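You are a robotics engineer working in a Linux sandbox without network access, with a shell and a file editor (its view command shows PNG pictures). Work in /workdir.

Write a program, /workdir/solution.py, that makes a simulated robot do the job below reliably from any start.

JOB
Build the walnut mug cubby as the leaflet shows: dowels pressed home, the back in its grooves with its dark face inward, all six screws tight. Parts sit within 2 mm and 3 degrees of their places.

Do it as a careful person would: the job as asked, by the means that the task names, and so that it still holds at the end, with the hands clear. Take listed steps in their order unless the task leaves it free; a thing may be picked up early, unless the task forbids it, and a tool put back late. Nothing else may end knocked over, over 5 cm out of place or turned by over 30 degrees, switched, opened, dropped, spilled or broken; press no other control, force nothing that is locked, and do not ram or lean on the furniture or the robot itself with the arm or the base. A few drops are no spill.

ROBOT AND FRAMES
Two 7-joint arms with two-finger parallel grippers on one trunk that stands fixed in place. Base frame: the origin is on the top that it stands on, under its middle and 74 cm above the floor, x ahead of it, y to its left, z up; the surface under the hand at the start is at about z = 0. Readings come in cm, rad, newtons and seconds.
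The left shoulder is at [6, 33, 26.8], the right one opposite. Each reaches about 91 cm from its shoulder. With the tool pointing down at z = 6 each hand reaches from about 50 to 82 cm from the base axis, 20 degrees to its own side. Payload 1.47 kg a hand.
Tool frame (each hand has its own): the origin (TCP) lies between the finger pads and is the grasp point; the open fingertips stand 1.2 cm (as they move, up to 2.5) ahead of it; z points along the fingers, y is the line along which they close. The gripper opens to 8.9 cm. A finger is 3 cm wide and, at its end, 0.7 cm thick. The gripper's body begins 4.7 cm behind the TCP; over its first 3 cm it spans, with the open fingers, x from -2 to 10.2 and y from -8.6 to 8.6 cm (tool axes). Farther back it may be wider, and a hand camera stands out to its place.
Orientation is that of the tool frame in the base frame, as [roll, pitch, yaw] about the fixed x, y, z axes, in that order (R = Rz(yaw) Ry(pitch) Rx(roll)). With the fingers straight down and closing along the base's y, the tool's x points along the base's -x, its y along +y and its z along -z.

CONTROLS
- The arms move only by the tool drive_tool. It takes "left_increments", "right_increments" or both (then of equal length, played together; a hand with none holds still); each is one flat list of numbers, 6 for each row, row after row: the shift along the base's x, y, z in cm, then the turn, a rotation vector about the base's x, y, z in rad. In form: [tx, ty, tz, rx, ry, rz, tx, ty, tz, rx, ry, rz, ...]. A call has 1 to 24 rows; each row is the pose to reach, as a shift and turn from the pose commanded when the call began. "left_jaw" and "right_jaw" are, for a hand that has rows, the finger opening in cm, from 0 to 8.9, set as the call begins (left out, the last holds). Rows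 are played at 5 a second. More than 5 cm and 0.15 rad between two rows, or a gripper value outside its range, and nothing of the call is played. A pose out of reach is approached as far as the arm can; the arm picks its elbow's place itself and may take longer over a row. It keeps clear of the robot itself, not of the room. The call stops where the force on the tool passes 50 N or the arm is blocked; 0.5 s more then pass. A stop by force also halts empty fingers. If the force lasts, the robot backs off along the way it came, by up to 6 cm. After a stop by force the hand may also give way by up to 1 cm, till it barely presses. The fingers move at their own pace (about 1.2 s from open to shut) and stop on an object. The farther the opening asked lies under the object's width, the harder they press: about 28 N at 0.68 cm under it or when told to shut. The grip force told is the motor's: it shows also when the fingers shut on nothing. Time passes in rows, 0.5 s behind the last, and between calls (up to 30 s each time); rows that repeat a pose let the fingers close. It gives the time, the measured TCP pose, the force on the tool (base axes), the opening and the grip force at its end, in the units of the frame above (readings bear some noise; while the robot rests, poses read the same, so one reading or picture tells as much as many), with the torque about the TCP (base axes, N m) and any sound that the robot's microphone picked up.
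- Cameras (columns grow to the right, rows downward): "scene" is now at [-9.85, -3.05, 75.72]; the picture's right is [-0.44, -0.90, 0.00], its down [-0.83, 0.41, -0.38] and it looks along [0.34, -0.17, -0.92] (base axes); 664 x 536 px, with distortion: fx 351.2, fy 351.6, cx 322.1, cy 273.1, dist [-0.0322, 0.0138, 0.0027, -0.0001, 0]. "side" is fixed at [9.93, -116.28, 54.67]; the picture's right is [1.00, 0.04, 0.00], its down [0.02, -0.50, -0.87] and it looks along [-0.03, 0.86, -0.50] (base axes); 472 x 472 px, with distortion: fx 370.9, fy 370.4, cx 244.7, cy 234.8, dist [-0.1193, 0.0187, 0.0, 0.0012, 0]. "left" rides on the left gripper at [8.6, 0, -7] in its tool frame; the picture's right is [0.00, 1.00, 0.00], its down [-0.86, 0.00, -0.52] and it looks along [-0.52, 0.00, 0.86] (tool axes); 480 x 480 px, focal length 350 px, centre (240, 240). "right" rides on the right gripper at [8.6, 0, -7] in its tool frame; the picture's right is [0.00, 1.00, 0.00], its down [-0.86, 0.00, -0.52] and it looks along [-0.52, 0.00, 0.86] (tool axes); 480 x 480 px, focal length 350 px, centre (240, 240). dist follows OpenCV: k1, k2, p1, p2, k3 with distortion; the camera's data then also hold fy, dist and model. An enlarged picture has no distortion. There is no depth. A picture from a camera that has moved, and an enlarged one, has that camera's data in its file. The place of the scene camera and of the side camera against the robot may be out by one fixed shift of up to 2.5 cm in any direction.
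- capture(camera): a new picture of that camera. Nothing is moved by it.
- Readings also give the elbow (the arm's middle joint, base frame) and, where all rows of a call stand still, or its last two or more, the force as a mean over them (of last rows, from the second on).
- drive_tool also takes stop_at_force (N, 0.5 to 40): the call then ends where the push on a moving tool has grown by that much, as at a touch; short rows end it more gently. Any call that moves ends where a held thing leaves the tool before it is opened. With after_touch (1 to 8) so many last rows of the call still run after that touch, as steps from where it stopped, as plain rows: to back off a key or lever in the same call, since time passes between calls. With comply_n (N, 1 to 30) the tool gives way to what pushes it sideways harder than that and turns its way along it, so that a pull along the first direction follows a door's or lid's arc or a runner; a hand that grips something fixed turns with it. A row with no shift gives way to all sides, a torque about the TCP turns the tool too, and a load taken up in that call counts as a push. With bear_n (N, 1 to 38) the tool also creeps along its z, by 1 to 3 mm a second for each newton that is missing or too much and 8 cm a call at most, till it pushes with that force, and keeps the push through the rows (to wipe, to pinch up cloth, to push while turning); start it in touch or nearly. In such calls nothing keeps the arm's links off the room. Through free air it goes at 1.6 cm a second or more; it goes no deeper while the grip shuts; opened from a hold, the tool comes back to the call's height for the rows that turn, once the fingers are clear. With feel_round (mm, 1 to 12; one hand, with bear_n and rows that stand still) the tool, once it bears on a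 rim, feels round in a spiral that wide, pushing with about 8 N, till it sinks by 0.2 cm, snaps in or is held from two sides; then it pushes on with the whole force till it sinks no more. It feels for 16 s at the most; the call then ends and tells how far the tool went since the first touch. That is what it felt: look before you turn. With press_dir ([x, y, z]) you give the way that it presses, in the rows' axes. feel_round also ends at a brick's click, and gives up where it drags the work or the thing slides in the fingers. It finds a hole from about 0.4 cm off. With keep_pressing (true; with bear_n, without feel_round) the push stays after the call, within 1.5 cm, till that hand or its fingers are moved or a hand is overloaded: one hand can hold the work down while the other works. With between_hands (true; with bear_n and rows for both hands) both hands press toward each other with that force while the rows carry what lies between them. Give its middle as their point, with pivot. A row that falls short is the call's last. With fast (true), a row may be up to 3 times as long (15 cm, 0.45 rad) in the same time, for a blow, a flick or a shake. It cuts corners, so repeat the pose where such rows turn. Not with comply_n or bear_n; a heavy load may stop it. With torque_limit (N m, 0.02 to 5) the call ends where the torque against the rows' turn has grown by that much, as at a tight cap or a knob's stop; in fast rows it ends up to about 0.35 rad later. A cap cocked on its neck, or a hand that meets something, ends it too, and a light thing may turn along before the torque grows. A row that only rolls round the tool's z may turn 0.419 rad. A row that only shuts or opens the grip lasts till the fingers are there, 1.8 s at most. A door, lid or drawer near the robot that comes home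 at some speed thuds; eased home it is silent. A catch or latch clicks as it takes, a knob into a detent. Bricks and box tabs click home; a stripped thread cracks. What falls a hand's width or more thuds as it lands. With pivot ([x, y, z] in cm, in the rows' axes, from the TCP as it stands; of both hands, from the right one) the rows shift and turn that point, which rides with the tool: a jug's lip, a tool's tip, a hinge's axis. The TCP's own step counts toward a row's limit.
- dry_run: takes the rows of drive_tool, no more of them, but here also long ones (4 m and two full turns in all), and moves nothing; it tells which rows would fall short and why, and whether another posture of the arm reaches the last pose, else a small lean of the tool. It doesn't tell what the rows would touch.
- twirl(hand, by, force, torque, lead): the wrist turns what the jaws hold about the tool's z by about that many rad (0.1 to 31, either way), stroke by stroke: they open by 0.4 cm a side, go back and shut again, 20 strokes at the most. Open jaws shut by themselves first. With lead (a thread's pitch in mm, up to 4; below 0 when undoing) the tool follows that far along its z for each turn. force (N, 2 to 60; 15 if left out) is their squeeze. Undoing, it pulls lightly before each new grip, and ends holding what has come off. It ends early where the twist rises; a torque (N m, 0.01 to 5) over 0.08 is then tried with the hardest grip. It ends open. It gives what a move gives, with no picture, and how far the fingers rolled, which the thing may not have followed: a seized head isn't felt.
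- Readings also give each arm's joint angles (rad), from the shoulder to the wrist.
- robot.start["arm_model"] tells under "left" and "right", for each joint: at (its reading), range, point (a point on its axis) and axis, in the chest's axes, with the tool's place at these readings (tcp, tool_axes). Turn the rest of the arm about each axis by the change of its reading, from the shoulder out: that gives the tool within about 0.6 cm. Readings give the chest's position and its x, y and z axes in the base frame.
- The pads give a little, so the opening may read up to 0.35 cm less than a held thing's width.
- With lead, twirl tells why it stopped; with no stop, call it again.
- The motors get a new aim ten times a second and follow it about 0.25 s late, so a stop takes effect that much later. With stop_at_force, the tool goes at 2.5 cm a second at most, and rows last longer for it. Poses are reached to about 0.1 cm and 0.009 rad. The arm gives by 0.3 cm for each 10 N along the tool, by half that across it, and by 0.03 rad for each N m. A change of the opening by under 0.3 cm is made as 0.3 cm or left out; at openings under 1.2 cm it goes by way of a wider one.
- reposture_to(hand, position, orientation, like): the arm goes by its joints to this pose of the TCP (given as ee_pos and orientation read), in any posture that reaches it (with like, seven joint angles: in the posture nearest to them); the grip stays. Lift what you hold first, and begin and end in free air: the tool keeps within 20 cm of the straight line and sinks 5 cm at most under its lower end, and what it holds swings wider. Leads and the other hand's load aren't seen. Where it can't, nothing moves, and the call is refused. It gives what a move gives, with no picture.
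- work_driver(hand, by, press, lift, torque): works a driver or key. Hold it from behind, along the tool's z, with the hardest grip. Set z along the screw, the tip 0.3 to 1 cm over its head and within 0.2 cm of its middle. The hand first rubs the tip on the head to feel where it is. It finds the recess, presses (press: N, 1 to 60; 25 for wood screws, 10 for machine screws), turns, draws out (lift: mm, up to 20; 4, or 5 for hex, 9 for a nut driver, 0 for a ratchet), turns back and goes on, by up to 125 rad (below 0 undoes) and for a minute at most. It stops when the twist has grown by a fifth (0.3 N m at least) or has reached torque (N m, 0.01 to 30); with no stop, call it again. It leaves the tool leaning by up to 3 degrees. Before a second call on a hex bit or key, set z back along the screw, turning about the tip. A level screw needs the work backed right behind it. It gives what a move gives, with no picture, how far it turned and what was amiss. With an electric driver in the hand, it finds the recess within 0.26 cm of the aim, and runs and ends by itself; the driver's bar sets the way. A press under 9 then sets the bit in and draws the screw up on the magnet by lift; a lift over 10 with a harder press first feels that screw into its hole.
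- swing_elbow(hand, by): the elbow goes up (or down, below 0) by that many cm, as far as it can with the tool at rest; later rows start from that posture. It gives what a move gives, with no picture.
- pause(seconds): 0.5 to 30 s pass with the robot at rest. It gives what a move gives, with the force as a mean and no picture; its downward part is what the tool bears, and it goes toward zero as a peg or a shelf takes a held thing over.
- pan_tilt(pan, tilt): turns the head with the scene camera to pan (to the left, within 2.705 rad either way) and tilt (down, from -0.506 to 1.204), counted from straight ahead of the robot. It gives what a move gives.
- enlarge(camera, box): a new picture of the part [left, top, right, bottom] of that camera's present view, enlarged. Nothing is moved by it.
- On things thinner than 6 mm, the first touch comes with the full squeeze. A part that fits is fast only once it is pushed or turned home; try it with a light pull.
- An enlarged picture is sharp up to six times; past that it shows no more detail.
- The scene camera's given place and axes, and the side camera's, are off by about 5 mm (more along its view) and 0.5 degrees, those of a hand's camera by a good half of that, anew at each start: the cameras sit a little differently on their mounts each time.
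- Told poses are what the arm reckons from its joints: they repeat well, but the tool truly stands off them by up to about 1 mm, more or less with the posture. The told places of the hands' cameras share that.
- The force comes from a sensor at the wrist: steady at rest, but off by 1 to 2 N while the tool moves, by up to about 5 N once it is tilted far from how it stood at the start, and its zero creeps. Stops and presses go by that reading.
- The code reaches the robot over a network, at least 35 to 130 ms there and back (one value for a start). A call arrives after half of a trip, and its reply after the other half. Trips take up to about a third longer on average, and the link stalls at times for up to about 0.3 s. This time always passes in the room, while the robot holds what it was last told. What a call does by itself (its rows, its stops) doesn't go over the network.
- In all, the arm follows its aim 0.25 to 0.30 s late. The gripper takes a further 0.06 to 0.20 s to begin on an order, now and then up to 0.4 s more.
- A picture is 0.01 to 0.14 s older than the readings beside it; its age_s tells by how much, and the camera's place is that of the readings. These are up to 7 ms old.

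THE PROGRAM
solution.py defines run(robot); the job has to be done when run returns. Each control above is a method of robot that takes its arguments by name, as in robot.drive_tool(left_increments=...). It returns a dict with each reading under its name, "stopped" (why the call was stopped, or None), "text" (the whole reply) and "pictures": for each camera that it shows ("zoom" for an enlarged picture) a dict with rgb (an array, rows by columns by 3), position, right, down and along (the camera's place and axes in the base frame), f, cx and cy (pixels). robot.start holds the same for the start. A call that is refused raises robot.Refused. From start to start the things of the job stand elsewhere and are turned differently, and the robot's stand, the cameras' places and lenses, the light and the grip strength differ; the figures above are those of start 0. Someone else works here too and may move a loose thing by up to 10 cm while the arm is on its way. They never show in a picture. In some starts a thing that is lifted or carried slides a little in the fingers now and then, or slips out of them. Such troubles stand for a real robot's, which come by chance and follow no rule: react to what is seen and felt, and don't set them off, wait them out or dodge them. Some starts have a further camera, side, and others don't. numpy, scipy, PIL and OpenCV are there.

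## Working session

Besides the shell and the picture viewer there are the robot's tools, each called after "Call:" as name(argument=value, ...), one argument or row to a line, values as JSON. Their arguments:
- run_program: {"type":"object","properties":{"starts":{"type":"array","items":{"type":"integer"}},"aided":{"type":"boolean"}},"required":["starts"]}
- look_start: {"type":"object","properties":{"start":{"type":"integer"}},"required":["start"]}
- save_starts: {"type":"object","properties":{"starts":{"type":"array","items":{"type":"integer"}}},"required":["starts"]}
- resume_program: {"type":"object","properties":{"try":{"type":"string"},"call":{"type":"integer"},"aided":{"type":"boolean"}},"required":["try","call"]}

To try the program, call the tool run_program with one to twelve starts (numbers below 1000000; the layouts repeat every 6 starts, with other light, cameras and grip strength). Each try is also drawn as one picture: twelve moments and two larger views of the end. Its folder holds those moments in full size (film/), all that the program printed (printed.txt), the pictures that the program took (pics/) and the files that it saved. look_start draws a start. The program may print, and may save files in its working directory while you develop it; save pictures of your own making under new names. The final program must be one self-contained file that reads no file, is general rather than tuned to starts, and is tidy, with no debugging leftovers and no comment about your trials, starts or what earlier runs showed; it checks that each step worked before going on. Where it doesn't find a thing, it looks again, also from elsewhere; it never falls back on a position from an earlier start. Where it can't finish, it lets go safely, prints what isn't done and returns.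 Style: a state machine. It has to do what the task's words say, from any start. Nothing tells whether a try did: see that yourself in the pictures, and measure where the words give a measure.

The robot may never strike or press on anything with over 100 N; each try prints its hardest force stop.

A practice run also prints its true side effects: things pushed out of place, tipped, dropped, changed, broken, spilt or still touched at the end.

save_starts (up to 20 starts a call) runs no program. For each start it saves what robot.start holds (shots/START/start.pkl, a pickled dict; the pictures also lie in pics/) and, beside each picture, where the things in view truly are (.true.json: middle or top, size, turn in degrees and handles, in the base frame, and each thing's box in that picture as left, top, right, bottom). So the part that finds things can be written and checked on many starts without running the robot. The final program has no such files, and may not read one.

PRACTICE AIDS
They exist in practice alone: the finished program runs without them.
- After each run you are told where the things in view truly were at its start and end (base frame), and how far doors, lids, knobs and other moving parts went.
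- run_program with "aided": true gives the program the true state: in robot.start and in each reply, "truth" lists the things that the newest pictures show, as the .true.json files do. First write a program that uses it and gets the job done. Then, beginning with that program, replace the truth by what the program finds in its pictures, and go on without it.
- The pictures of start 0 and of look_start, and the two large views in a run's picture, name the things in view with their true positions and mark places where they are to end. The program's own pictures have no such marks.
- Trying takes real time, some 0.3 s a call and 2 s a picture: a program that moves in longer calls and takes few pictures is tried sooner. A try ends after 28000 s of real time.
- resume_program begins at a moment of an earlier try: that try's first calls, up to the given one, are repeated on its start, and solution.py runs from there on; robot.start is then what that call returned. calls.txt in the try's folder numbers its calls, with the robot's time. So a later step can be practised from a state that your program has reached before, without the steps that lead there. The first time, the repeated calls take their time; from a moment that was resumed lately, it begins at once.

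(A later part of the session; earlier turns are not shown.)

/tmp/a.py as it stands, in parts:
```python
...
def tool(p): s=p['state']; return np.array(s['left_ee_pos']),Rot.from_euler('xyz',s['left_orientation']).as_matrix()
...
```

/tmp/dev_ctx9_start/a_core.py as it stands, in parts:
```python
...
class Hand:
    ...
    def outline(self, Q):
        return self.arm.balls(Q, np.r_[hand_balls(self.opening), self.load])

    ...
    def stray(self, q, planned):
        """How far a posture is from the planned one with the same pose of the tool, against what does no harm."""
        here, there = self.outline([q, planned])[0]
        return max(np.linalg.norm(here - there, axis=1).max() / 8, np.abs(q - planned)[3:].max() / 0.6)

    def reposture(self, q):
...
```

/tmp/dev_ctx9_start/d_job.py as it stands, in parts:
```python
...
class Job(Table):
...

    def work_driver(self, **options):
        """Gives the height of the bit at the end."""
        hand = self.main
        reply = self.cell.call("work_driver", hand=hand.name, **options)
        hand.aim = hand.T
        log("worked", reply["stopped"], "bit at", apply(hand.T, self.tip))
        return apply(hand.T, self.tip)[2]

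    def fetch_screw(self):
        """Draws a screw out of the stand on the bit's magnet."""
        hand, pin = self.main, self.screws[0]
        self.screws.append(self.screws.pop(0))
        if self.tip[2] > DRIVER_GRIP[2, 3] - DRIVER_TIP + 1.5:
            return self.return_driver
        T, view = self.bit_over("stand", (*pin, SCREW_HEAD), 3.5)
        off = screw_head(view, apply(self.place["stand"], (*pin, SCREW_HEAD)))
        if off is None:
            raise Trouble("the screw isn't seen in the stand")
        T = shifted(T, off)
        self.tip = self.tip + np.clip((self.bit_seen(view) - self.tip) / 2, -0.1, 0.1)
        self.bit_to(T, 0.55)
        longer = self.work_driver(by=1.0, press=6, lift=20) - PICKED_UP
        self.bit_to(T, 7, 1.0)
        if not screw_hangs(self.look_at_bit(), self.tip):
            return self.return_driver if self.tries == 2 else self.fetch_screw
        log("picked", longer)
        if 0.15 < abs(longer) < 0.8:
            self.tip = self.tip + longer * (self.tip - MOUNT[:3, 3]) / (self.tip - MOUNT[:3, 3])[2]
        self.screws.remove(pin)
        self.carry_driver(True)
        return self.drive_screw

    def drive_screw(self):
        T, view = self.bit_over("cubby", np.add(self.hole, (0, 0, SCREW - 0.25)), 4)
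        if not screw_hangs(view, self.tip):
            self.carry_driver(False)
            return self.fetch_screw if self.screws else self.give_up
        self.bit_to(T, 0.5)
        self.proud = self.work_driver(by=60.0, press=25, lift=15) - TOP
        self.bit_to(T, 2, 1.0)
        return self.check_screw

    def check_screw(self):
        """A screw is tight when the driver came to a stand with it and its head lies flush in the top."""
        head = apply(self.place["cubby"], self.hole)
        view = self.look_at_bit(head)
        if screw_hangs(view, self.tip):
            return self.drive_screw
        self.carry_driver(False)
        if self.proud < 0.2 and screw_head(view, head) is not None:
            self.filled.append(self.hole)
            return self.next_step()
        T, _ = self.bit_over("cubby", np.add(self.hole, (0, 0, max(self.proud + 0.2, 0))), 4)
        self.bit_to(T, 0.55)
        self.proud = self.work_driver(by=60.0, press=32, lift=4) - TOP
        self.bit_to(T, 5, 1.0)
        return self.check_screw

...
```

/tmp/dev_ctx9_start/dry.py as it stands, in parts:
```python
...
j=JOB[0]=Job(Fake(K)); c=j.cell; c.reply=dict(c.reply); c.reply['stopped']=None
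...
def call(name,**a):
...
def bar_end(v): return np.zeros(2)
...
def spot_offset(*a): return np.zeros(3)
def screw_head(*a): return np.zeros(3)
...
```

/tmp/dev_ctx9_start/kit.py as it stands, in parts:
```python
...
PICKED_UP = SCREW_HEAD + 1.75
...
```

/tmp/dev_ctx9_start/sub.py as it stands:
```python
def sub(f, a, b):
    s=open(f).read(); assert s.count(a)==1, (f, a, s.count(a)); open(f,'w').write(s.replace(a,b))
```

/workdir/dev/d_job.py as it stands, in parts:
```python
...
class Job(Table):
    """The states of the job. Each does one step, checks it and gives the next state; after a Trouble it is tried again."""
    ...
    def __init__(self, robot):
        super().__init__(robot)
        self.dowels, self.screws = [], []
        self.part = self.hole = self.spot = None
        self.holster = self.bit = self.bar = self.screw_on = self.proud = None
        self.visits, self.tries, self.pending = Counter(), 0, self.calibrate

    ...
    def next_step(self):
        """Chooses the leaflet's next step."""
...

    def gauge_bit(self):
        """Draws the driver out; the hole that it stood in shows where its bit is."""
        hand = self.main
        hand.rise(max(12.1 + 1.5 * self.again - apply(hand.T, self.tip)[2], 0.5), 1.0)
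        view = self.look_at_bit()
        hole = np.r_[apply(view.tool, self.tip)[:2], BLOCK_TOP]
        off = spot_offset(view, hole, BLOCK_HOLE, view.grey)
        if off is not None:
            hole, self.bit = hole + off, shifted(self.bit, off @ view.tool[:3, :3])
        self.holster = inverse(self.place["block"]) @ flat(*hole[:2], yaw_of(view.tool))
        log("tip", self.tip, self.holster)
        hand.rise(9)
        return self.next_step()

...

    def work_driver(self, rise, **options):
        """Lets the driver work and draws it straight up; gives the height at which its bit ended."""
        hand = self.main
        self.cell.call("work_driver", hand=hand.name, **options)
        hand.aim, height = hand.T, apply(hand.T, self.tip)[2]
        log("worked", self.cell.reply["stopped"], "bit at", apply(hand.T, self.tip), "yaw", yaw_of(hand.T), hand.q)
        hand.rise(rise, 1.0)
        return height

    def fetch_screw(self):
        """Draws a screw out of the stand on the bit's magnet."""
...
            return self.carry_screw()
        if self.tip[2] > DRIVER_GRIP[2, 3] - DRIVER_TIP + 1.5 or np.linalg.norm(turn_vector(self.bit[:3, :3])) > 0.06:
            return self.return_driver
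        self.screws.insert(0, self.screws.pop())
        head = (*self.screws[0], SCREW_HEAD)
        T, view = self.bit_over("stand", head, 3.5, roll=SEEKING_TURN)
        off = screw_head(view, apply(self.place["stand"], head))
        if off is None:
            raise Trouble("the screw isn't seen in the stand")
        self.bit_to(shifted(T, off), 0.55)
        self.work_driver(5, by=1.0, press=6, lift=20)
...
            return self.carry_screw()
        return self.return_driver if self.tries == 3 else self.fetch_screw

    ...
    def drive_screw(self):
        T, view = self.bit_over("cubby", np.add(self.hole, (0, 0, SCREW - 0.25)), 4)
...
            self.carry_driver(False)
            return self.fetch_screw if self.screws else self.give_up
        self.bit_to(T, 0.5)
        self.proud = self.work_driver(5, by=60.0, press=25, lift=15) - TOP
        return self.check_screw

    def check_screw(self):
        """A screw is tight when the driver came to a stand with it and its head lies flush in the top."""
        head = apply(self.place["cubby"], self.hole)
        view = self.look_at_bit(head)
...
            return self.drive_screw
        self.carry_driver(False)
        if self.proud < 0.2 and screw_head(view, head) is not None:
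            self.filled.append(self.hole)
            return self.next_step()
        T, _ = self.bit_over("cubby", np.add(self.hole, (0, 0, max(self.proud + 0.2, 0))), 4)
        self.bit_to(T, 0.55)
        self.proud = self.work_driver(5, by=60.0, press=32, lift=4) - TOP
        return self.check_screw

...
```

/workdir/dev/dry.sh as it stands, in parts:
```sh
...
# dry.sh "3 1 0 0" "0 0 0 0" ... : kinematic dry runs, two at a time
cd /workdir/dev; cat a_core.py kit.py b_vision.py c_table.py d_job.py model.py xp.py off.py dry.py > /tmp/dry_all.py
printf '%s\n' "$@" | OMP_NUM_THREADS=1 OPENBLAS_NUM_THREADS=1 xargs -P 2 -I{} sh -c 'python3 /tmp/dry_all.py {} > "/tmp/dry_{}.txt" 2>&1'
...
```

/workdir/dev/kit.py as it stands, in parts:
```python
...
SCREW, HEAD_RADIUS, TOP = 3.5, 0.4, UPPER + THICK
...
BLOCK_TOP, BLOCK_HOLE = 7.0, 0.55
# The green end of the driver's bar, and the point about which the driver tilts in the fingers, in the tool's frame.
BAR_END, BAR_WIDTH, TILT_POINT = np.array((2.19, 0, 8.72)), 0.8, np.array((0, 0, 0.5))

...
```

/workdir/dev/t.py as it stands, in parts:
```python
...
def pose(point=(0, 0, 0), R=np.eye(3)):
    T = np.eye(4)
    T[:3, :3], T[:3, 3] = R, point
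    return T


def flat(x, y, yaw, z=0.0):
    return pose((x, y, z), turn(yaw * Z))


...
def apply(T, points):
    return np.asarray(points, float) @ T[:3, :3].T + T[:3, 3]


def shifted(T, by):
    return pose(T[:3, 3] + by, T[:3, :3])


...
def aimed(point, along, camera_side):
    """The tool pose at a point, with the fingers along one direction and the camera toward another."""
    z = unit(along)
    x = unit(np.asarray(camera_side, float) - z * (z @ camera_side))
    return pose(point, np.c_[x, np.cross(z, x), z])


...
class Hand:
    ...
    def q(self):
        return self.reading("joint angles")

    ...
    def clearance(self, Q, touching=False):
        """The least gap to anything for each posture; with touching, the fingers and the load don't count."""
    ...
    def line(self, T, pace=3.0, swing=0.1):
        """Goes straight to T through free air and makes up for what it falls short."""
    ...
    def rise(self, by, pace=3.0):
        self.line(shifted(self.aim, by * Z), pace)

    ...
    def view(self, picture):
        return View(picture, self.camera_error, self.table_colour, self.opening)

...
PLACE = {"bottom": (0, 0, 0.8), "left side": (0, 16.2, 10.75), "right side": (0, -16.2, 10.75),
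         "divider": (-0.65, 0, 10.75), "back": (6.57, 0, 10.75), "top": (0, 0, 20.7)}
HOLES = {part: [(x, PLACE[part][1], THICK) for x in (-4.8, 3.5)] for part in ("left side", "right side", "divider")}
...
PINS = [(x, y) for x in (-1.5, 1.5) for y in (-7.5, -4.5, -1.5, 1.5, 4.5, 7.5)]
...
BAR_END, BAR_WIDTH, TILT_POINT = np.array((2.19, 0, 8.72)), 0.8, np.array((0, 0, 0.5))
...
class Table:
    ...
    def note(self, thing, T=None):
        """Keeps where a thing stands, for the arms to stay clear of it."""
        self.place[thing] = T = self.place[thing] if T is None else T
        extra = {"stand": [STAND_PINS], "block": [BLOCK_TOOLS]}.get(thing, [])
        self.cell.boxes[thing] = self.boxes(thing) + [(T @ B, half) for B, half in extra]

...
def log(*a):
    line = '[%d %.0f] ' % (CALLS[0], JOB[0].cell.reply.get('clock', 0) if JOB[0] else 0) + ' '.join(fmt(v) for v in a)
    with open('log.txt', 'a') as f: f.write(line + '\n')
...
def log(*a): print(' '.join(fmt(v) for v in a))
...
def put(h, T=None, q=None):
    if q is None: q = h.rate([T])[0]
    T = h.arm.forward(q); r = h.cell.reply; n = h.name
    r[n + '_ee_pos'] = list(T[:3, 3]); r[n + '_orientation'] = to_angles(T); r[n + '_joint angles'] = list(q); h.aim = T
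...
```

```bash
cd /workdir/dev; python3 - <<'E'
from sub import sub
sub('kit.py','np.array((0, 0, 0.5))','np.array((0, 0, 1.2))')
sub('d_job.py','''        hole = np.r_[apply(view.tool, self.tip)[:2], BLOCK_TOP]
        off = spot_offset(view, hole, BLOCK_HOLE, view.grey)
        if off is not None:
            hole, self.bit = hole + off, shifted(self.bit, off @ view.tool[:3, :3])
''','''        hole = np.r_[apply(view.tool, self.tip)[:2], BLOCK_TOP]
        off = spot_offset(view, hole, BLOCK_HOLE, view.grey)
        if off is not None:
            hole = hole + off
            self.correct_bit(view.tool, hole, 1)
''')
sub('d_job.py','''    def gauge_bit(self):
''','''    def correct_bit(self, tool, point, share):
        """Takes in that the bit stood straight over a point when the tool had this pose."""
        off = (point - apply(tool, self.tip)) * (1, 1, 0)
        log("bit off", off @ tool[:3, :3])
        self.bit = shifted(self.bit, share * np.clip(off, -0.4, 0.4) @ tool[:3, :3])

    def gauge_bit(self):
''')
sub('d_job.py','''    def work_driver(self, rise, **options):
        """Lets the driver work and draws it straight up; gives the height at which its bit ended."""
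        hand = self.main
        self.cell.call("work_driver", hand=hand.name, **options)
        hand.aim, height = hand.T, apply(hand.T, self.tip)[2]
''','''    def work_driver(self, **options):
        """Lets the driver work, notes where it ended and draws it straight up."""
        hand = self.main
        self.cell.call("work_driver", hand=hand.name, **options)
        hand.aim = self.worked = hand.T
        self.proud = apply(hand.T, self.tip)[2] - TOP
''')
sub('d_job.py','''        hand.rise(rise, 1.0)
        return height
''','''        hand.rise(5, 1.0)
''')
sub('d_job.py','self.work_driver(5, by=1.0','self.work_driver(by=1.0')
sub('d_job.py','self.proud = self.work_driver(5, by=60.0, press=25, lift=15) - TOP','self.work_driver(by=60.0, press=25, lift=15)')
sub('d_job.py','self.proud = self.work_driver(5, by=60.0, press=32, lift=4) - TOP','self.work_driver(by=60.0, press=32, lift=4)')
sub('d_job.py','''        if self.proud < 0.2 and screw_head(view, head) is not None:
''','''        off = screw_head(view, head)
        if self.proud < 0.2 and off is not None:
            self.correct_bit(self.worked, head + off, 0.6)
''')
sub('d_job.py','self.screw_on = self.proud = None','self.screw_on = self.worked = self.proud = None')
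E
sed -n '/# the screws/,/# the end/p' d_job.py; cat dry.py | head -110
```

```text
    # the screws

    def fetch_driver(self):
        hand = self.main
        self.find("block")
        hand.jaw(6.5)
        self.find_driver()
        grip = self.place["driver"] @ DRIVER_GRIP
        hand.travel(shifted(grip, 8 * Z), grip, shifted(grip, 21 * Z))
        if (hand.touch(grip, 6) and hand.T[2, 3] > grip[2, 3] + 0.5) or not hand.grasp(4.2):
            hand.jaw(6.5)
            hand.rise(8)
            raise Trouble("the fingers don't get the driver")
        self.bit, self.bar = pose((0, 0, hand.T[2, 3] - DRIVER_TIP)), BAR_END
        del self.place["driver"], self.cell.boxes["driver"]
        self.carry_driver(False)
        return self.gauge_bit

    @property
    def tip(self):
        return self.bit[:3, 3]

    def carry_driver(self, screw_on):
        hand, self.screw_on = self.main, screw_on
        hand.carry(drawn_back(self.bit, 16.5), (2.1, 2.1, 5.5))
        balls = ((9, 2.5), (6, 1), (4, 1), (2, 1), (0.5 - SCREW * screw_on, 0.5))
        hand.load = np.r_[hand.load, [(*apply(self.bit, -back * Z), radius) for back, radius in balls]]

    def look_at_bit(self, *points):
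        """An enlarged view of the bit, in which the bar's end shows how the driver has slid or tilted in the fingers."""
        hand = self.main
        view = hand.look([*apply(hand.T, [self.tip, self.bar]), *points], 2.2)
        shift, sways = bar_end(view) - self.bar, np.cross([X, Y], self.bar - TILT_POINT).T
        slide = np.linalg.solve(np.c_[Z, sways], shift)[0]
        slide *= 1 if abs(slide) > 0.25 else 0.3  # the bar's direction is seen far better than its distance
        tilt = np.linalg.solve(np.c_[self.bar + shift - MOUNT[:3, 3], sways], shift - slide * Z)[1:]
        motion = turned(pose(slide * Z), (*tilt, 0), TILT_POINT)
        self.bit, self.bar = motion @ self.bit, apply(motion, self.bar)
        log("bit at", self.bit, "bar", self.bar, "shift", shift)
        self.carry_driver(self.screw_on)
        return view

    def correct_bit(self, tool, point, share):
        """Takes in that the bit stood straight over a point when the tool had this pose."""
        off = (point - apply(tool, self.tip)) * (1, 1, 0)
        log("bit off", off @ tool[:3, :3])
        self.bit = shifted(self.bit, share * np.clip(off, -0.4, 0.4) @ tool[:3, :3])

    def gauge_bit(self):
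        """Draws the driver out; the hole that it stood in shows where its bit is."""
        hand = self.main
        hand.rise(max(12.1 + 1.5 * self.again - apply(hand.T, self.tip)[2], 0.5), 1.0)
        view = self.look_at_bit()
        hole = np.r_[apply(view.tool, self.tip)[:2], BLOCK_TOP]
        off = spot_offset(view, hole, BLOCK_HOLE, view.grey)
        if off is not None:
            hole = hole + off
            self.correct_bit(view.tool, hole, 1)
        self.holster = inverse(self.place["block"]) @ flat(*hole[:2], yaw_of(view.tool))
        log("tip", self.tip, self.holster)
        hand.rise(9)
        return self.next_step()

    def bit_over(self, thing, point, above, headings=None, roll=0.0):
        """Takes the bit over a point of a thing; gives the pose that the bit is to have there, and a view of both."""
        bit = self.bit
        options = [flat(*point[:2], heading, point[2]) @ aimed((0, 0, 0), -Z, X) @ inverse(bit)
                   for heading in headings or self.outward(thing, point, 8)]
        T, _ = self.approach(thing, options, above, roll)
        return T @ bit, self.look_at_bit(apply(self.place[thing], point))

    def bit_to(self, T, above):
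        self.main.line(shifted(T, above * Z) @ inverse(self.bit))

    def work_driver(self, **options):
        """Lets the driver work, notes where it ended and draws it straight up."""
        hand = self.main
        self.cell.call("work_driver", hand=hand.name, **options)
        hand.aim = self.worked = hand.T
        self.proud = apply(hand.T, self.tip)[2] - TOP
        log("worked", self.cell.reply["stopped"], "bit at", apply(hand.T, self.tip), "yaw", yaw_of(hand.T), hand.q)
        hand.rise(5, 1.0)

    def fetch_screw(self):
        """Draws a screw out of the stand on the bit's magnet."""
        if self.again and screw_hangs(self.look_at_bit(), self.bit):
            return self.carry_screw()
        if self.tip[2] > DRIVER_GRIP[2, 3] - DRIVER_TIP + 1.5 or np.linalg.norm(turn_vector(self.bit[:3, :3])) > 0.06:
            return self.return_driver
        self.screws.insert(0, self.screws.pop())
        head = (*self.screws[0], SCREW_HEAD)
        T, view = self.bit_over("stand", head, 3.5, roll=SEEKING_TURN)
        off = screw_head(view, apply(self.place["stand"], head))
        if off is None:
            raise Trouble("the screw isn't seen in the stand")
        self.bit_to(shifted(T, off), 0.55)
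        self.work_driver(by=1.0, press=6, lift=20)
        if screw_hangs(self.look_at_bit(), self.bit):
            return self.carry_screw()
        return self.return_driver if self.tries == 3 else self.fetch_screw

    def carry_screw(self):
        del self.screws[0]
        self.carry_driver(True)
        return self.drive_screw

    def drive_screw(self):
        T, view = self.bit_over("cubby", np.add(self.hole, (0, 0, SCREW - 0.25)), 4)
        if not screw_hangs(view, self.bit):
            self.carry_driver(False)
            return self.fetch_screw if self.screws else self.give_up
        self.bit_to(T, 0.5)
        self.work_driver(by=60.0, press=25, lift=15)
        return self.check_screw

    def check_screw(self):
        """A screw is tight when the driver came to a stand with it and its head lies flush in the top."""
        head = apply(self.place["cubby"], self.hole)
        view = self.look_at_bit(head)
        if screw_hangs(view, self.bit):
            return self.drive_screw
        self.carry_driver(False)
        off = screw_head(view, head)
        if self.proud < 0.2 and off is not None:
            self.correct_bit(self.worked, head + off, 0.6)
            self.filled.append(self.hole)
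            return self.next_step()
        T, _ = self.bit_over("cubby", np.add(self.hole, (0, 0, max(self.proud + 0.2, 0))), 4)
        self.bit_to(T, 0.55)
        self.work_driver(by=60.0, press=32, lift=4)
        return self.check_screw

    def return_driver(self):
        """Stands the driver in its hole in the block."""
        hand, hole = self.main, np.r_[self.holster[:2, 3], BLOCK_TOP]
        T, view = self.bit_over("block", hole, 14, [yaw_of(self.holster)])
        self.bit_to(T, 4)
        view = self.look_at_bit(T[:3, 3])
        off = spot_offset(view, T[:3, 3], BLOCK_HOLE, view.grey)
        T = T if off is None else shifted(T, off)
        self.bit_to(T, 1)
        home = shifted(T, (DRIVER_TIP - BLOCK_TOP) * Z) @ inverse(self.bit)
        hand.touch(shifted(home, -0.4 * Z), 6, 0.4)
        log("holstered", hand.T[:3, 3] - home[:3, 3], hand.force)
        if hand.T[2, 3] > home[2, 3] + 1:
            hand.rise(14)
            raise Trouble("the driver doesn't go into its hole")
        hand.release(6.5)
        self.bit = None
        self.note("driver", flat(*T[:2, 3], yaw_of(T)))
        hand.rise(9)
        self.find_driver()
        return self.next_step()

    # the end
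# kinematic dry run of the whole job: ./t.sh dry.py LAYOUT [dx dy dyaw]
K=int(sys.argv[1]); DX,DY,DA=[float(a) for a in sys.argv[2:5]] or (0,0,0)
VERB=os.environ.get('V')
START={0:None}
truth=[t for f in glob.glob(f'/workdir/shots/{K}/pics/*.true.json') for t in __import__('json').load(open(f))['things']]
class Kin(Fake):
    pass
Hand.look=_look; Job.enter=_enter; Job.__init__=_init
j=JOB[0]=Job(Fake(K)); c=j.cell; c.reply=dict(c.reply); c.reply['stopped']=None
STATE=['']; WORST={}
def note_gap(h,q):
    if SWEEP[0]:
        g=h.clearance([q])[0]
        if g<WORST.get(STATE[0],(9,))[0]: WORST[STATE[0]]=(round(g,1),h.name)
SWEEP=[False]; NREP=[0]; ROWS=[0]
def call(name,**a):
    c.reply['stopped']=None; CALLS[0]+=1
    if name=='reposture_to':
        h=next(h for h in c.hands if h.name==a['hand']); put(h,q=np.array(a['like'])); NREP[0]+=1
    if name=='drive_tool':
        h=next(h for h in c.hands if h.name+'_increments' in a); aim=h.aim; q=h.q
        if h.name+'_jaw' in a: c.reply[h.name+'_opening']=a[h.name+'_jaw']
        for r in np.reshape(a[h.name+'_increments'],(-1,6)):
            Q,ok=h.arm.solve(moved(aim,r),[q],6); q=Q[0]; note_gap(h,q); ROWS[0]+=1
            if not ok[0]: c.reply['stopped']='out of reach'; print('   !! out of reach',STATE[0],h.name,q.round(2)); break
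        put(h,q=q); h.aim=aim
    return c.reply
c.call=call
def sweep(s,goal):
    SWEEP[0]=True
    try: return _sw(s,goal)
    finally: SWEEP[0]=False
Hand.sweep=sweep
class V:
    def __init__(s,h): s.tool=h.T; s.T=s.told=h.T@MOUNT; s.picture=None; s.grey=None
Hand.look=lambda s,*a,**k: V(s)
Hand.view=lambda s,p: None
def table_colour(v): return np.ones(3)
def grasp(s,w): c.reply[s.name+'_opening']=w; return True
Hand.grasp=grasp
_touch=Hand.touch; SINK=[0]
def touch(s,T,force,pace=.5):
    if STATE[0]=='set_upright' and force==9:
        SINK[0]+=1; T=shifted(T,(1.9 if SINK[0]%2 else 1.7)*Z)
    _touch(s,T,force,pace); return STATE[0]=='square_up'
Hand.touch=touch
L=LAY[K]; B0={0:(20,-30,0)}
def search(s,thing,views,near=None,within=0):
    if thing in L: x,y,a=L[thing]; s.note(thing,flat(x,y,rad(a)))
    if thing=='driver': s.note('driver',flat(L['block'][0],L['block'][1]-4.2,0))
    if thing=='cubby':
        t=next(t for t in truth if 'bottom' in t['name']); s.note('cubby',flat(*t['centre'][:2],rad(t['yaw']+90)))
    return True
Table.search=search
SQ=[0]
def track(s,thing,view,*a):
    if STATE[0]=='square_up':
        SQ[0]+=1; site=s.building_site()
        if SQ[0]==2: s.note('cubby',site@flat(0,0,0.15))
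        if SQ[0]==3: s.note('cubby',site@flat(0,0,-0.15))
        if SQ[0]>=4: s.note('cubby',site)
    return True
Table.track=track
def calibrate(s):
    hand,T=s.main,s.place['cubby']@flat(DX,DY,rad(DA)); s.note('cubby',T); print('cubby',fmt(T))
    for eye, up in (((0, 0, 36), X), ((13, 0, 30), X), ((3, 17, 30), Y), ((3, -17, 30), -Y)):
        hand.travel(viewpoint(apply(T, eye), apply(T, (0, 0, THICK)), up))
    s.find('stand'); s.screws=[PINS[k] for k in (2,3,6,7,10,11)]; s.dowels=[p for p in PINS if p not in s.screws]
    return s.next_step()
Job.calibrate=calibrate; j.pending=j.calibrate
def press_home(s,spot,R,force,sway=None):
    hand,home=s.main,pose(spot,R)@pose((0,0,-TIP)); hand.line(shifted(home,2.6*Z)); hand.jaw(0); hand.line(shifted(home,-.9*Z)); hand.line(shifted(home,3.5*Z)); return True
Job.press_home=press_home
def dowel_slide(*a): return 0
Table.locate_in_rack=lambda s,part,view: s.place['rack']@in_rack(part)
Table.measure_held=lambda s,*a: None
Table.measure_over=lambda s,h,*a: inverse(s.place['cubby'])@h.T@h.held[0]
LT=[0]
def laid(s):
    for eyes in ([((22, 10, 45), X)], [((0, 25, 48), Y), ((4, 25, 48), X)]): s.watch(s.main,(0,0,15),eyes)
    LT[0]+=1; return {1:(.3,.3,0),2:(-.3,-.3,0)}.get(LT[0],(0,0,0))
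Table.measure_laid_top=laid
def fd(s): T=s.place['driver']; s.main.travel(viewpoint(T[:3, 3] + 50 * Z, T[:3, 3], X))
Table.find_driver=fd
def bar_end(v): return np.zeros(2)
Job.bit_seen=lambda s,v: s.tip
def spot_offset(*a): return np.zeros(3)
def screw_head(*a): return np.zeros(3)
def screw_hangs(*a): return STATE[0]!='check_screw'
def work(s,by,**k):
    z=PICKED_UP if by<2 else TOP-.1; s.main.line(shifted(s.main.aim,(z-apply(s.main.T,s.tip)[2])*Z)); return z
Job.work_driver=work
if not VERB: log=lambda *a: a[0] in('sweep','TROUBLE') and print('  ',*[fmt(v) for v in a])
if os.environ.get('HOOK'): exec(open(os.environ['HOOK']).read())
state=j.survey; t0=time.time()
while state:
    state=j.enter(state); STATE[0]=state.__name__; t=time.time()
    if VERB: print(STATE[0],j.part)
    try: nxt=state()
    except Trouble as e: print('  ',j.part,j.hole,end=' '); nxt=j.recover(state,e)
    if time.time()-t>12: print('   slow',STATE[0],j.part,round(time.time()-t))
    state=nxt
print('layout',K,'calls',CALLS[0],'rows',ROWS[0],'repostures',NREP[0],'cpu',round(time.time()-t0),{k:v for k,v in WORST.items() if v[0]<1.0})
```

```bash
cd /workdir/dev; python3 - <<'E'
from sub import sub
sub('d_job.py','''        self.cell.call("work_driver", hand=hand.name, **options)
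        hand.aim = self.worked = hand.T
''','''        self.stalled = bool(self.cell.call("work_driver", hand=hand.name, **options)["stopped"])
        hand.aim = self.worked = hand.T
''')
sub('d_job.py','if self.proud < 0.2 and off is not None:','if self.stalled and self.proud < 0.2 and off is not None:')
sub('d_job.py','''        self.holster = self.bit = self.bar = self.screw_on = self.worked = self.proud = None
''','''        self.holster = self.bit = self.bar = self.screw_on = None
        self.worked = self.stalled = self.proud = None
''')
sub('dry.py','''def bar_end(v): return np.zeros(2)
Job.bit_seen=lambda s,v: s.tip
''','''def bar_end(v): return BAR_END
''')
sub('dry.py','''    z=PICKED_UP if by<2 else TOP-.1; s.main.line(shifted(s.main.aim,(z-apply(s.main.T,s.tip)[2])*Z)); return z
''','''    h=s.main; z=5.7 if by<2 else TOP-.1; h.line(shifted(h.aim,(z-apply(h.T,s.tip)[2])*Z)); s.worked=h.T; s.stalled=True; s.proud=-.1
    if by<2:
        gaps=h.clearance(h.q-np.outer([0,.6,1.14],np.eye(7)[6]),True); print('   pick',s.screws[0],h.q.round(2),gaps.round(1)); h.line(h.aim@flat(0,0,1.14))
    h.rise(5)
''')
sub('dry.py','s.screws=[PINS[k] for k in (2,3,6,7,10,11)]','s.screws=[PINS[k] for k in (0,1,5,6,7,11)]')
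E
cat dry.sh; cat > /tmp/hook1.py <<'E'
_cal=j.pending
def cal2():
    _cal(); j.built=list(PLACE); j.racked=[]; j.filled=sum(HOLES.values(),[]); j.note('cubby'); j.note('rack'); put(j.main,aimed((30,24*j.main.side,50),-Z,X)); return j.next_step()
cal2.__name__='calibrate'; j.pending=cal2
E
time HOOK=/tmp/hook1.py ./dry.sh "5 0 0 0" "2 0 0 0" "0 0 0 0" "3 0 0 0" "1 0 0 0" "4 0 0 0" 2>&1 | cut -c1-150
```

```text
#!/bin/bash
# dry.sh "3 1 0 0" "0 0 0 0" ... : kinematic dry runs, two at a time
cd /workdir/dev; cat a_core.py kit.py b_vision.py c_table.py d_job.py model.py xp.py off.py dry.py > /tmp/dry_all.py
printf '%s\n' "$@" | OMP_NUM_THREADS=1 OPENBLAS_NUM_THREADS=1 xargs -P 2 -I{} sh -c 'python3 /tmp/dry_all.py {} > "/tmp/dry_{}.txt" 2>&1'
for a in "$@"; do echo "== $a"; cut -c1-260 "/tmp/dry_$a.txt" | tail -${N:-25}; done
== 5 0 0 0
cubby (28.00 24.00 0.00 | 4.50)
   pick (1.5, 7.5) [ 1.33 -0.36  0.    2.36  0.    1.15 -0.1 ] [8.3 8.3 6.6]
   pick (1.5, -4.5) [ 1.36  0.04  0.    1.95  0.    1.15 -0.07] [4.3 5.  6.8]
   pick (1.5, -7.5) [ 0.67  0.18  0.74  1.82 -0.13  1.18  0.03] [1.6 2.  4.3]
   pick (-1.5, 7.5) [ 1.15 -0.38  0.24  2.36  0.1   1.15 -0.1 ] [5.3 5.3 4.9]
   pick (-1.5, -4.5) [ 1.25  0.04  0.17  1.95 -0.01  1.15 -0.01] [3.5 3.7 6.3]
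   pick (-1.5, -7.5) [ 0.79  0.17  0.67  1.83 -0.11  1.18  1.64] [6.2 6.2 2.9]
Traceback (most recent call last):
  File "/tmp/dry_all.py", line 2188, in <module>
    try: nxt=state()
             ~~~~~^^
  File "/tmp/dry_all.py", line 1898, in finish
    for hole, head, in_sight in zip(SCREW_HOLES, heads, view.sees(heads)):
                                                        ^^^^^^^^^
AttributeError: 'V' object has no attribute 'sees'
== 2 0 0 0
cubby (28.50 24.00 0.00 | 4.00)
   pick (1.5, 7.5) [ 1.29 -0.2   0.24  2.2   0.05  1.14 -0.21] [1.8 1.8 1.8]
   pick (1.5, -4.5) [ 0.84  0.17  0.61  1.82 -0.11  1.18 -1.01] [3.1 6.3 6.3]
   pick (1.5, -7.5) [ 0.93  0.26  0.52  1.7  -0.14  1.21  2.12] [4.3 4.3 4.2]
   pick (-1.5, 7.5) [ 0.9  -0.18  0.66  2.14  0.12  1.14 -0.21] [-0.4 -0.4 -0.4]
   pick (-1.5, -4.5) [ 0.83  0.24  0.7   1.76 -0.17  1.2   2.22] [3.4 3.6 3.6]
   pick (-1.5, -7.5) [ 0.75  0.38  0.82  1.63 -0.29  1.26  2.27] [1.9 2.2 2.2]
Traceback (most recent call last):
  File "/tmp/dry_all.py", line 2188, in <module>
    try: nxt=state()
             ~~~~~^^
  File "/tmp/dry_all.py", line 1898, in finish
    for hole, head, in_sight in zip(SCREW_HOLES, heads, view.sees(heads)):
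                                                        ^^^^^^^^^
AttributeError: 'V' object has no attribute 'sees'
== 0 0 0 0
cubby (27.00 -25.00 0.00 | -5.50)
   pick (1.5, 7.5) [-1.44 -0.59  0.01  2.53  0.01  1.21 -0.14] [4.1 4.1 4.1]
   pick (1.5, -4.5) [-1.33 -0.23 -0.25  2.23 -0.06  1.14 -0.26] [4.2 4.2 4.2]
   pick (1.5, -7.5) [-1.43 -0.13 -0.19  2.14 -0.03  1.13 -0.32] [4.1 4.1 4.1]
   pick (-1.5, 7.5) [-1.25 -0.67 -0.21  2.57 -0.14  1.24 -0.08] [4.4 4.4 4.4]
   pick (-1.5, -4.5) [-1.24 -0.29 -0.39  2.27 -0.12  1.14 -0.28] [4.4 4.4 4.4]
   pick (-1.5, -7.5) [-0.85 -0.25 -0.79  2.18 -0.19  1.15  0.54] [5.9 5.9 5.9]
Traceback (most recent call last):
  File "/tmp/dry_all.py", line 2188, in <module>
    try: nxt=state()
             ~~~~~^^
  File "/tmp/dry_all.py", line 1898, in finish
    for hole, head, in_sight in zip(SCREW_HOLES, heads, view.sees(heads)):
                                                        ^^^^^^^^^
AttributeError: 'V' object has no attribute 'sees'
== 3 0 0 0
cubby (26.50 26.00 0.00 | 6.00)
   pick (1.5, 7.5) [ 1.26 -0.79  0.1   2.64  0.08  1.29  0.14] [6.4 6.7 2.3]
   pick (1.5, -4.5) [ 0.88 -0.36  0.4   2.32  0.15  1.15  0.02] [7.8 7.8 7.8]
   pick (1.5, -7.5) [ 1.24 -0.23  0.06  2.23  0.02  1.13  0.13] [9.6 9.6 9.6]
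   pick (-1.5, 7.5) [ 1.5  -0.75  0.    2.62 -0.    1.27  1.12] [4.4 3.6 3.6]
   pick (-1.5, -4.5) [ 1.06 -0.32  0.3   2.31  0.1   1.15  0.14] [5.8 5.8 5.8]
   pick (-1.5, -7.5) [ 0.97 -0.23  0.39  2.21  0.09  1.14  0.14] [6.9 6.9 6.9]
Traceback (most recent call last):
  File "/tmp/dry_all.py", line 2188, in <module>
    try: nxt=state()
             ~~~~~^^
  File "/tmp/dry_all.py", line 1898, in finish
    for hole, head, in_sight in zip(SCREW_HOLES, heads, view.sees(heads)):
                                                        ^^^^^^^^^
AttributeError: 'V' object has no attribute 'sees'
== 1 0 0 0
cubby (28.50 24.00 0.00 | 4.00)
   pick (1.5, 7.5) [ 1.31 -0.54  0.06  2.49  0.03  1.19  0.48] [7.4 6.7 6.7]
   pick (1.5, -4.5) [ 0.61 -0.18  0.8   2.13  0.14  1.14 -0.32] [4.7 4.7 4.7]
   pick (1.5, -7.5) [ 1.32 -0.03  0.14  2.02  0.    1.14 -0.19] [4.4 5.8 5.9]
   pick (-1.5, 7.5) [ 1.12 -0.59  0.29  2.5   0.17  1.21  0.44] [4.4 3.7 3.7]
   pick (-1.5, -4.5) [ 1.3  -0.14  0.21  2.15  0.03  1.13 -0.16] [2.8 2.8 2.8]
   pick (-1.5, -7.5) [ 1.18 -0.04  0.34  2.04  0.02  1.14 -0.14] [3.4 3.4 3.4]
Traceback (most recent call last):
  File "/tmp/dry_all.py", line 2188, in <module>
    try: nxt=state()
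             ~~~~~^^
  File "/tmp/dry_all.py", line 1898, in finish
    for hole, head, in_sight in zip(SCREW_HOLES, heads, view.sees(heads)):
                                                        ^^^^^^^^^
AttributeError: 'V' object has no attribute 'sees'
== 4 0 0 0
cubby (28.50 24.00 0.00 | 4.00)
   pick (1.5, 7.5) [ 1.26 -0.49  0.05  2.45  0.02  1.17  0.26] [8.7 8.7 8.3]
   pick (1.5, -4.5) [ 0.54 -0.16  0.86  2.11  0.14  1.14 -0.48] [5.3 5.3 5.3]
   pick (1.5, -7.5) [ 0.56 -0.02  0.9   2.01  0.02  1.14 -0.36] [3.9 6.1 6.1]
   pick (-1.5, 7.5) [ 1.   -0.57  0.33  2.48  0.19  1.21  0.19] [5.9 5.9 5.5]
   pick (-1.5, -4.5) [ 1.23 -0.14  0.27  2.15  0.04  1.13 -0.34] [3.2 3.2 3.2]
   pick (-1.5, -7.5) [ 1.16 -0.05  0.36  2.04  0.02  1.14 -0.3 ] [3.5 3.5 3.5]
Traceback (most recent call last):
  File "/tmp/dry_all.py", line 2188, in <module>
    try: nxt=state()
             ~~~~~^^
  File "/tmp/dry_all.py", line 1898, in finish
    for hole, head, in_sight in zip(SCREW_HOLES, heads, view.sees(heads)):
                                                        ^^^^^^^^^
AttributeError: 'V' object has no attribute 'sees'
real	1m5.408s
user	2m7.318s
sys	0m1.545s
```

```bash
cd /workdir/dev; python3 - <<'E'
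from sub import sub
sub('a_core.py','''        here, there = self.outline([q, planned])[0]
        return max(np.linalg.norm(here - there, axis=1).max() / 8, np.abs(q - planned)[3:].max() / 0.6)
''','''        (here, there), (gap, planned_gap) = self.outline([q, planned])[0], self.clearance([q, planned])
        return max(np.linalg.norm(here - there, axis=1).max() / 8, np.abs(q - planned)[3:].max() / 0.6,
                   (planned_gap - gap) / max(planned_gap - 1.5, 1.5))
''')
sub('dry.py','''class V:
''','''class V:
    def sees(s,p): return np.ones(len(p),bool)
''')
E
time HOOK=/tmp/hook1.py ./dry.sh "5 0 0 0" "2 0 0 0" 2>&1 | cut -c1-150; time ./dry.sh "3 0 0 0" "0 0 0 0" 2>&1 | grep -v pick | cut -c1-250
```

```text
== 5 0 0 0
cubby (28.00 24.00 0.00 | 4.50)
   pick (1.5, 7.5) [ 1.33 -0.36  0.    2.36  0.    1.15 -0.1 ] [8.3 8.3 6.6]
   pick (1.5, -4.5) [ 1.36  0.04  0.    1.95  0.    1.15 -0.07] [4.3 5.  6.8]
   pick (1.5, -7.5) [ 0.67  0.18  0.74  1.82 -0.13  1.18  0.03] [1.6 2.  4.3]
   pick (-1.5, 7.5) [ 1.15 -0.38  0.24  2.36  0.1   1.15 -0.1 ] [5.3 5.3 4.9]
   pick (-1.5, -4.5) [ 1.25  0.04  0.17  1.95 -0.01  1.15 -0.01] [3.5 3.7 6.3]
   pick (-1.5, -7.5) [ 0.79  0.17  0.67  1.83 -0.11  1.18  1.64] [6.2 6.2 2.9]
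The cubby is built.
layout 5 calls 175 rows 804 repostures 30 cpu 19 {}
== 2 0 0 0
cubby (28.50 24.00 0.00 | 4.00)
   pick (1.5, 7.5) [ 1.29 -0.2   0.24  2.2   0.05  1.14 -0.21] [1.8 1.8 1.8]
   pick (1.5, -4.5) [ 0.84  0.17  0.61  1.82 -0.11  1.18 -1.01] [3.1 6.3 6.3]
   pick (1.5, -7.5) [ 0.93  0.26  0.52  1.7  -0.14  1.21  2.12] [4.3 4.3 4.2]
   pick (-1.5, 7.5) [ 0.9  -0.18  0.66  2.14  0.12  1.14 -0.21] [-0.4 -0.4 -0.4]
   pick (-1.5, -4.5) [ 0.83  0.24  0.7   1.76 -0.17  1.2   2.22] [3.4 3.6 3.6]
   pick (-1.5, -7.5) [ 0.75  0.38  0.82  1.63 -0.29  1.26  2.27] [1.9 2.2 2.2]
The cubby is built.
layout 2 calls 169 rows 803 repostures 25 cpu 32 {'fetch_screw': (np.float64(-0.2), 'left')}
== 3 0 0 0
cubby (26.50 26.00 0.00 | 6.00)
The cubby is built.
layout 3 calls 702 rows 3456 repostures 99 cpu 91 {'true_top': (np.float64(0.7), 'left')}
== 0 0 0 0
cubby (27.00 -25.00 0.00 | -5.50)
The cubby is built.
layout 0 calls 694 rows 3731 repostures 94 cpu 102 {}
real	0m32.793s
user	0m52.197s
sys	0m0.525s

real	1m43.051s
user	3m9.397s
sys	0m3.726s
```

```bash
cd /workdir/dev && ls && cat mk.sh && cat brief.sh && ./mk.sh && wc -l a_core.py kit.py b_vision.py c_table.py d_job.py ../solution.py
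```

```text
a_core.py
b_vision.py
brief.sh
c_table.py
d_job.py
dry.py
dry.sh
e1.py
hop.py
hop.sh
kit.py
last.sh
lastv.py
mk.sh
model.py
mont.py
off.py
old
sub.py
t.py
t.sh
t2.py
t3.py
t4.py
up.txt
xp.py
#!/bin/bash
cd /workdir/dev; cat a_core.py kit.py b_vision.py c_table.py d_job.py model.py xp.py "$@" > /workdir/solution.py
#!/bin/bash
# brief.sh [run] : the notable lines of a try
cd /workdir/runs; d=$(ls -d ${1:-[0-9]}*|tail -1); echo $d
grep -E 'TROUBLE|REFUSED|STOP|SOUND|sweep|felt|search' $d/log.txt | grep -vE '^\[2[0-9] [0-9]*\] search|STOP work_driver' | cut -c1-${2:-200} | head -40
grep STATE $d/log.txt | tail -1; tail -4 $d/printed.txt | cut -c1-300
   590 a_core.py
    63 kit.py
   334 b_vision.py
   236 c_table.py
   728 d_job.py
  2030 ../solution.py
  3981 total
```

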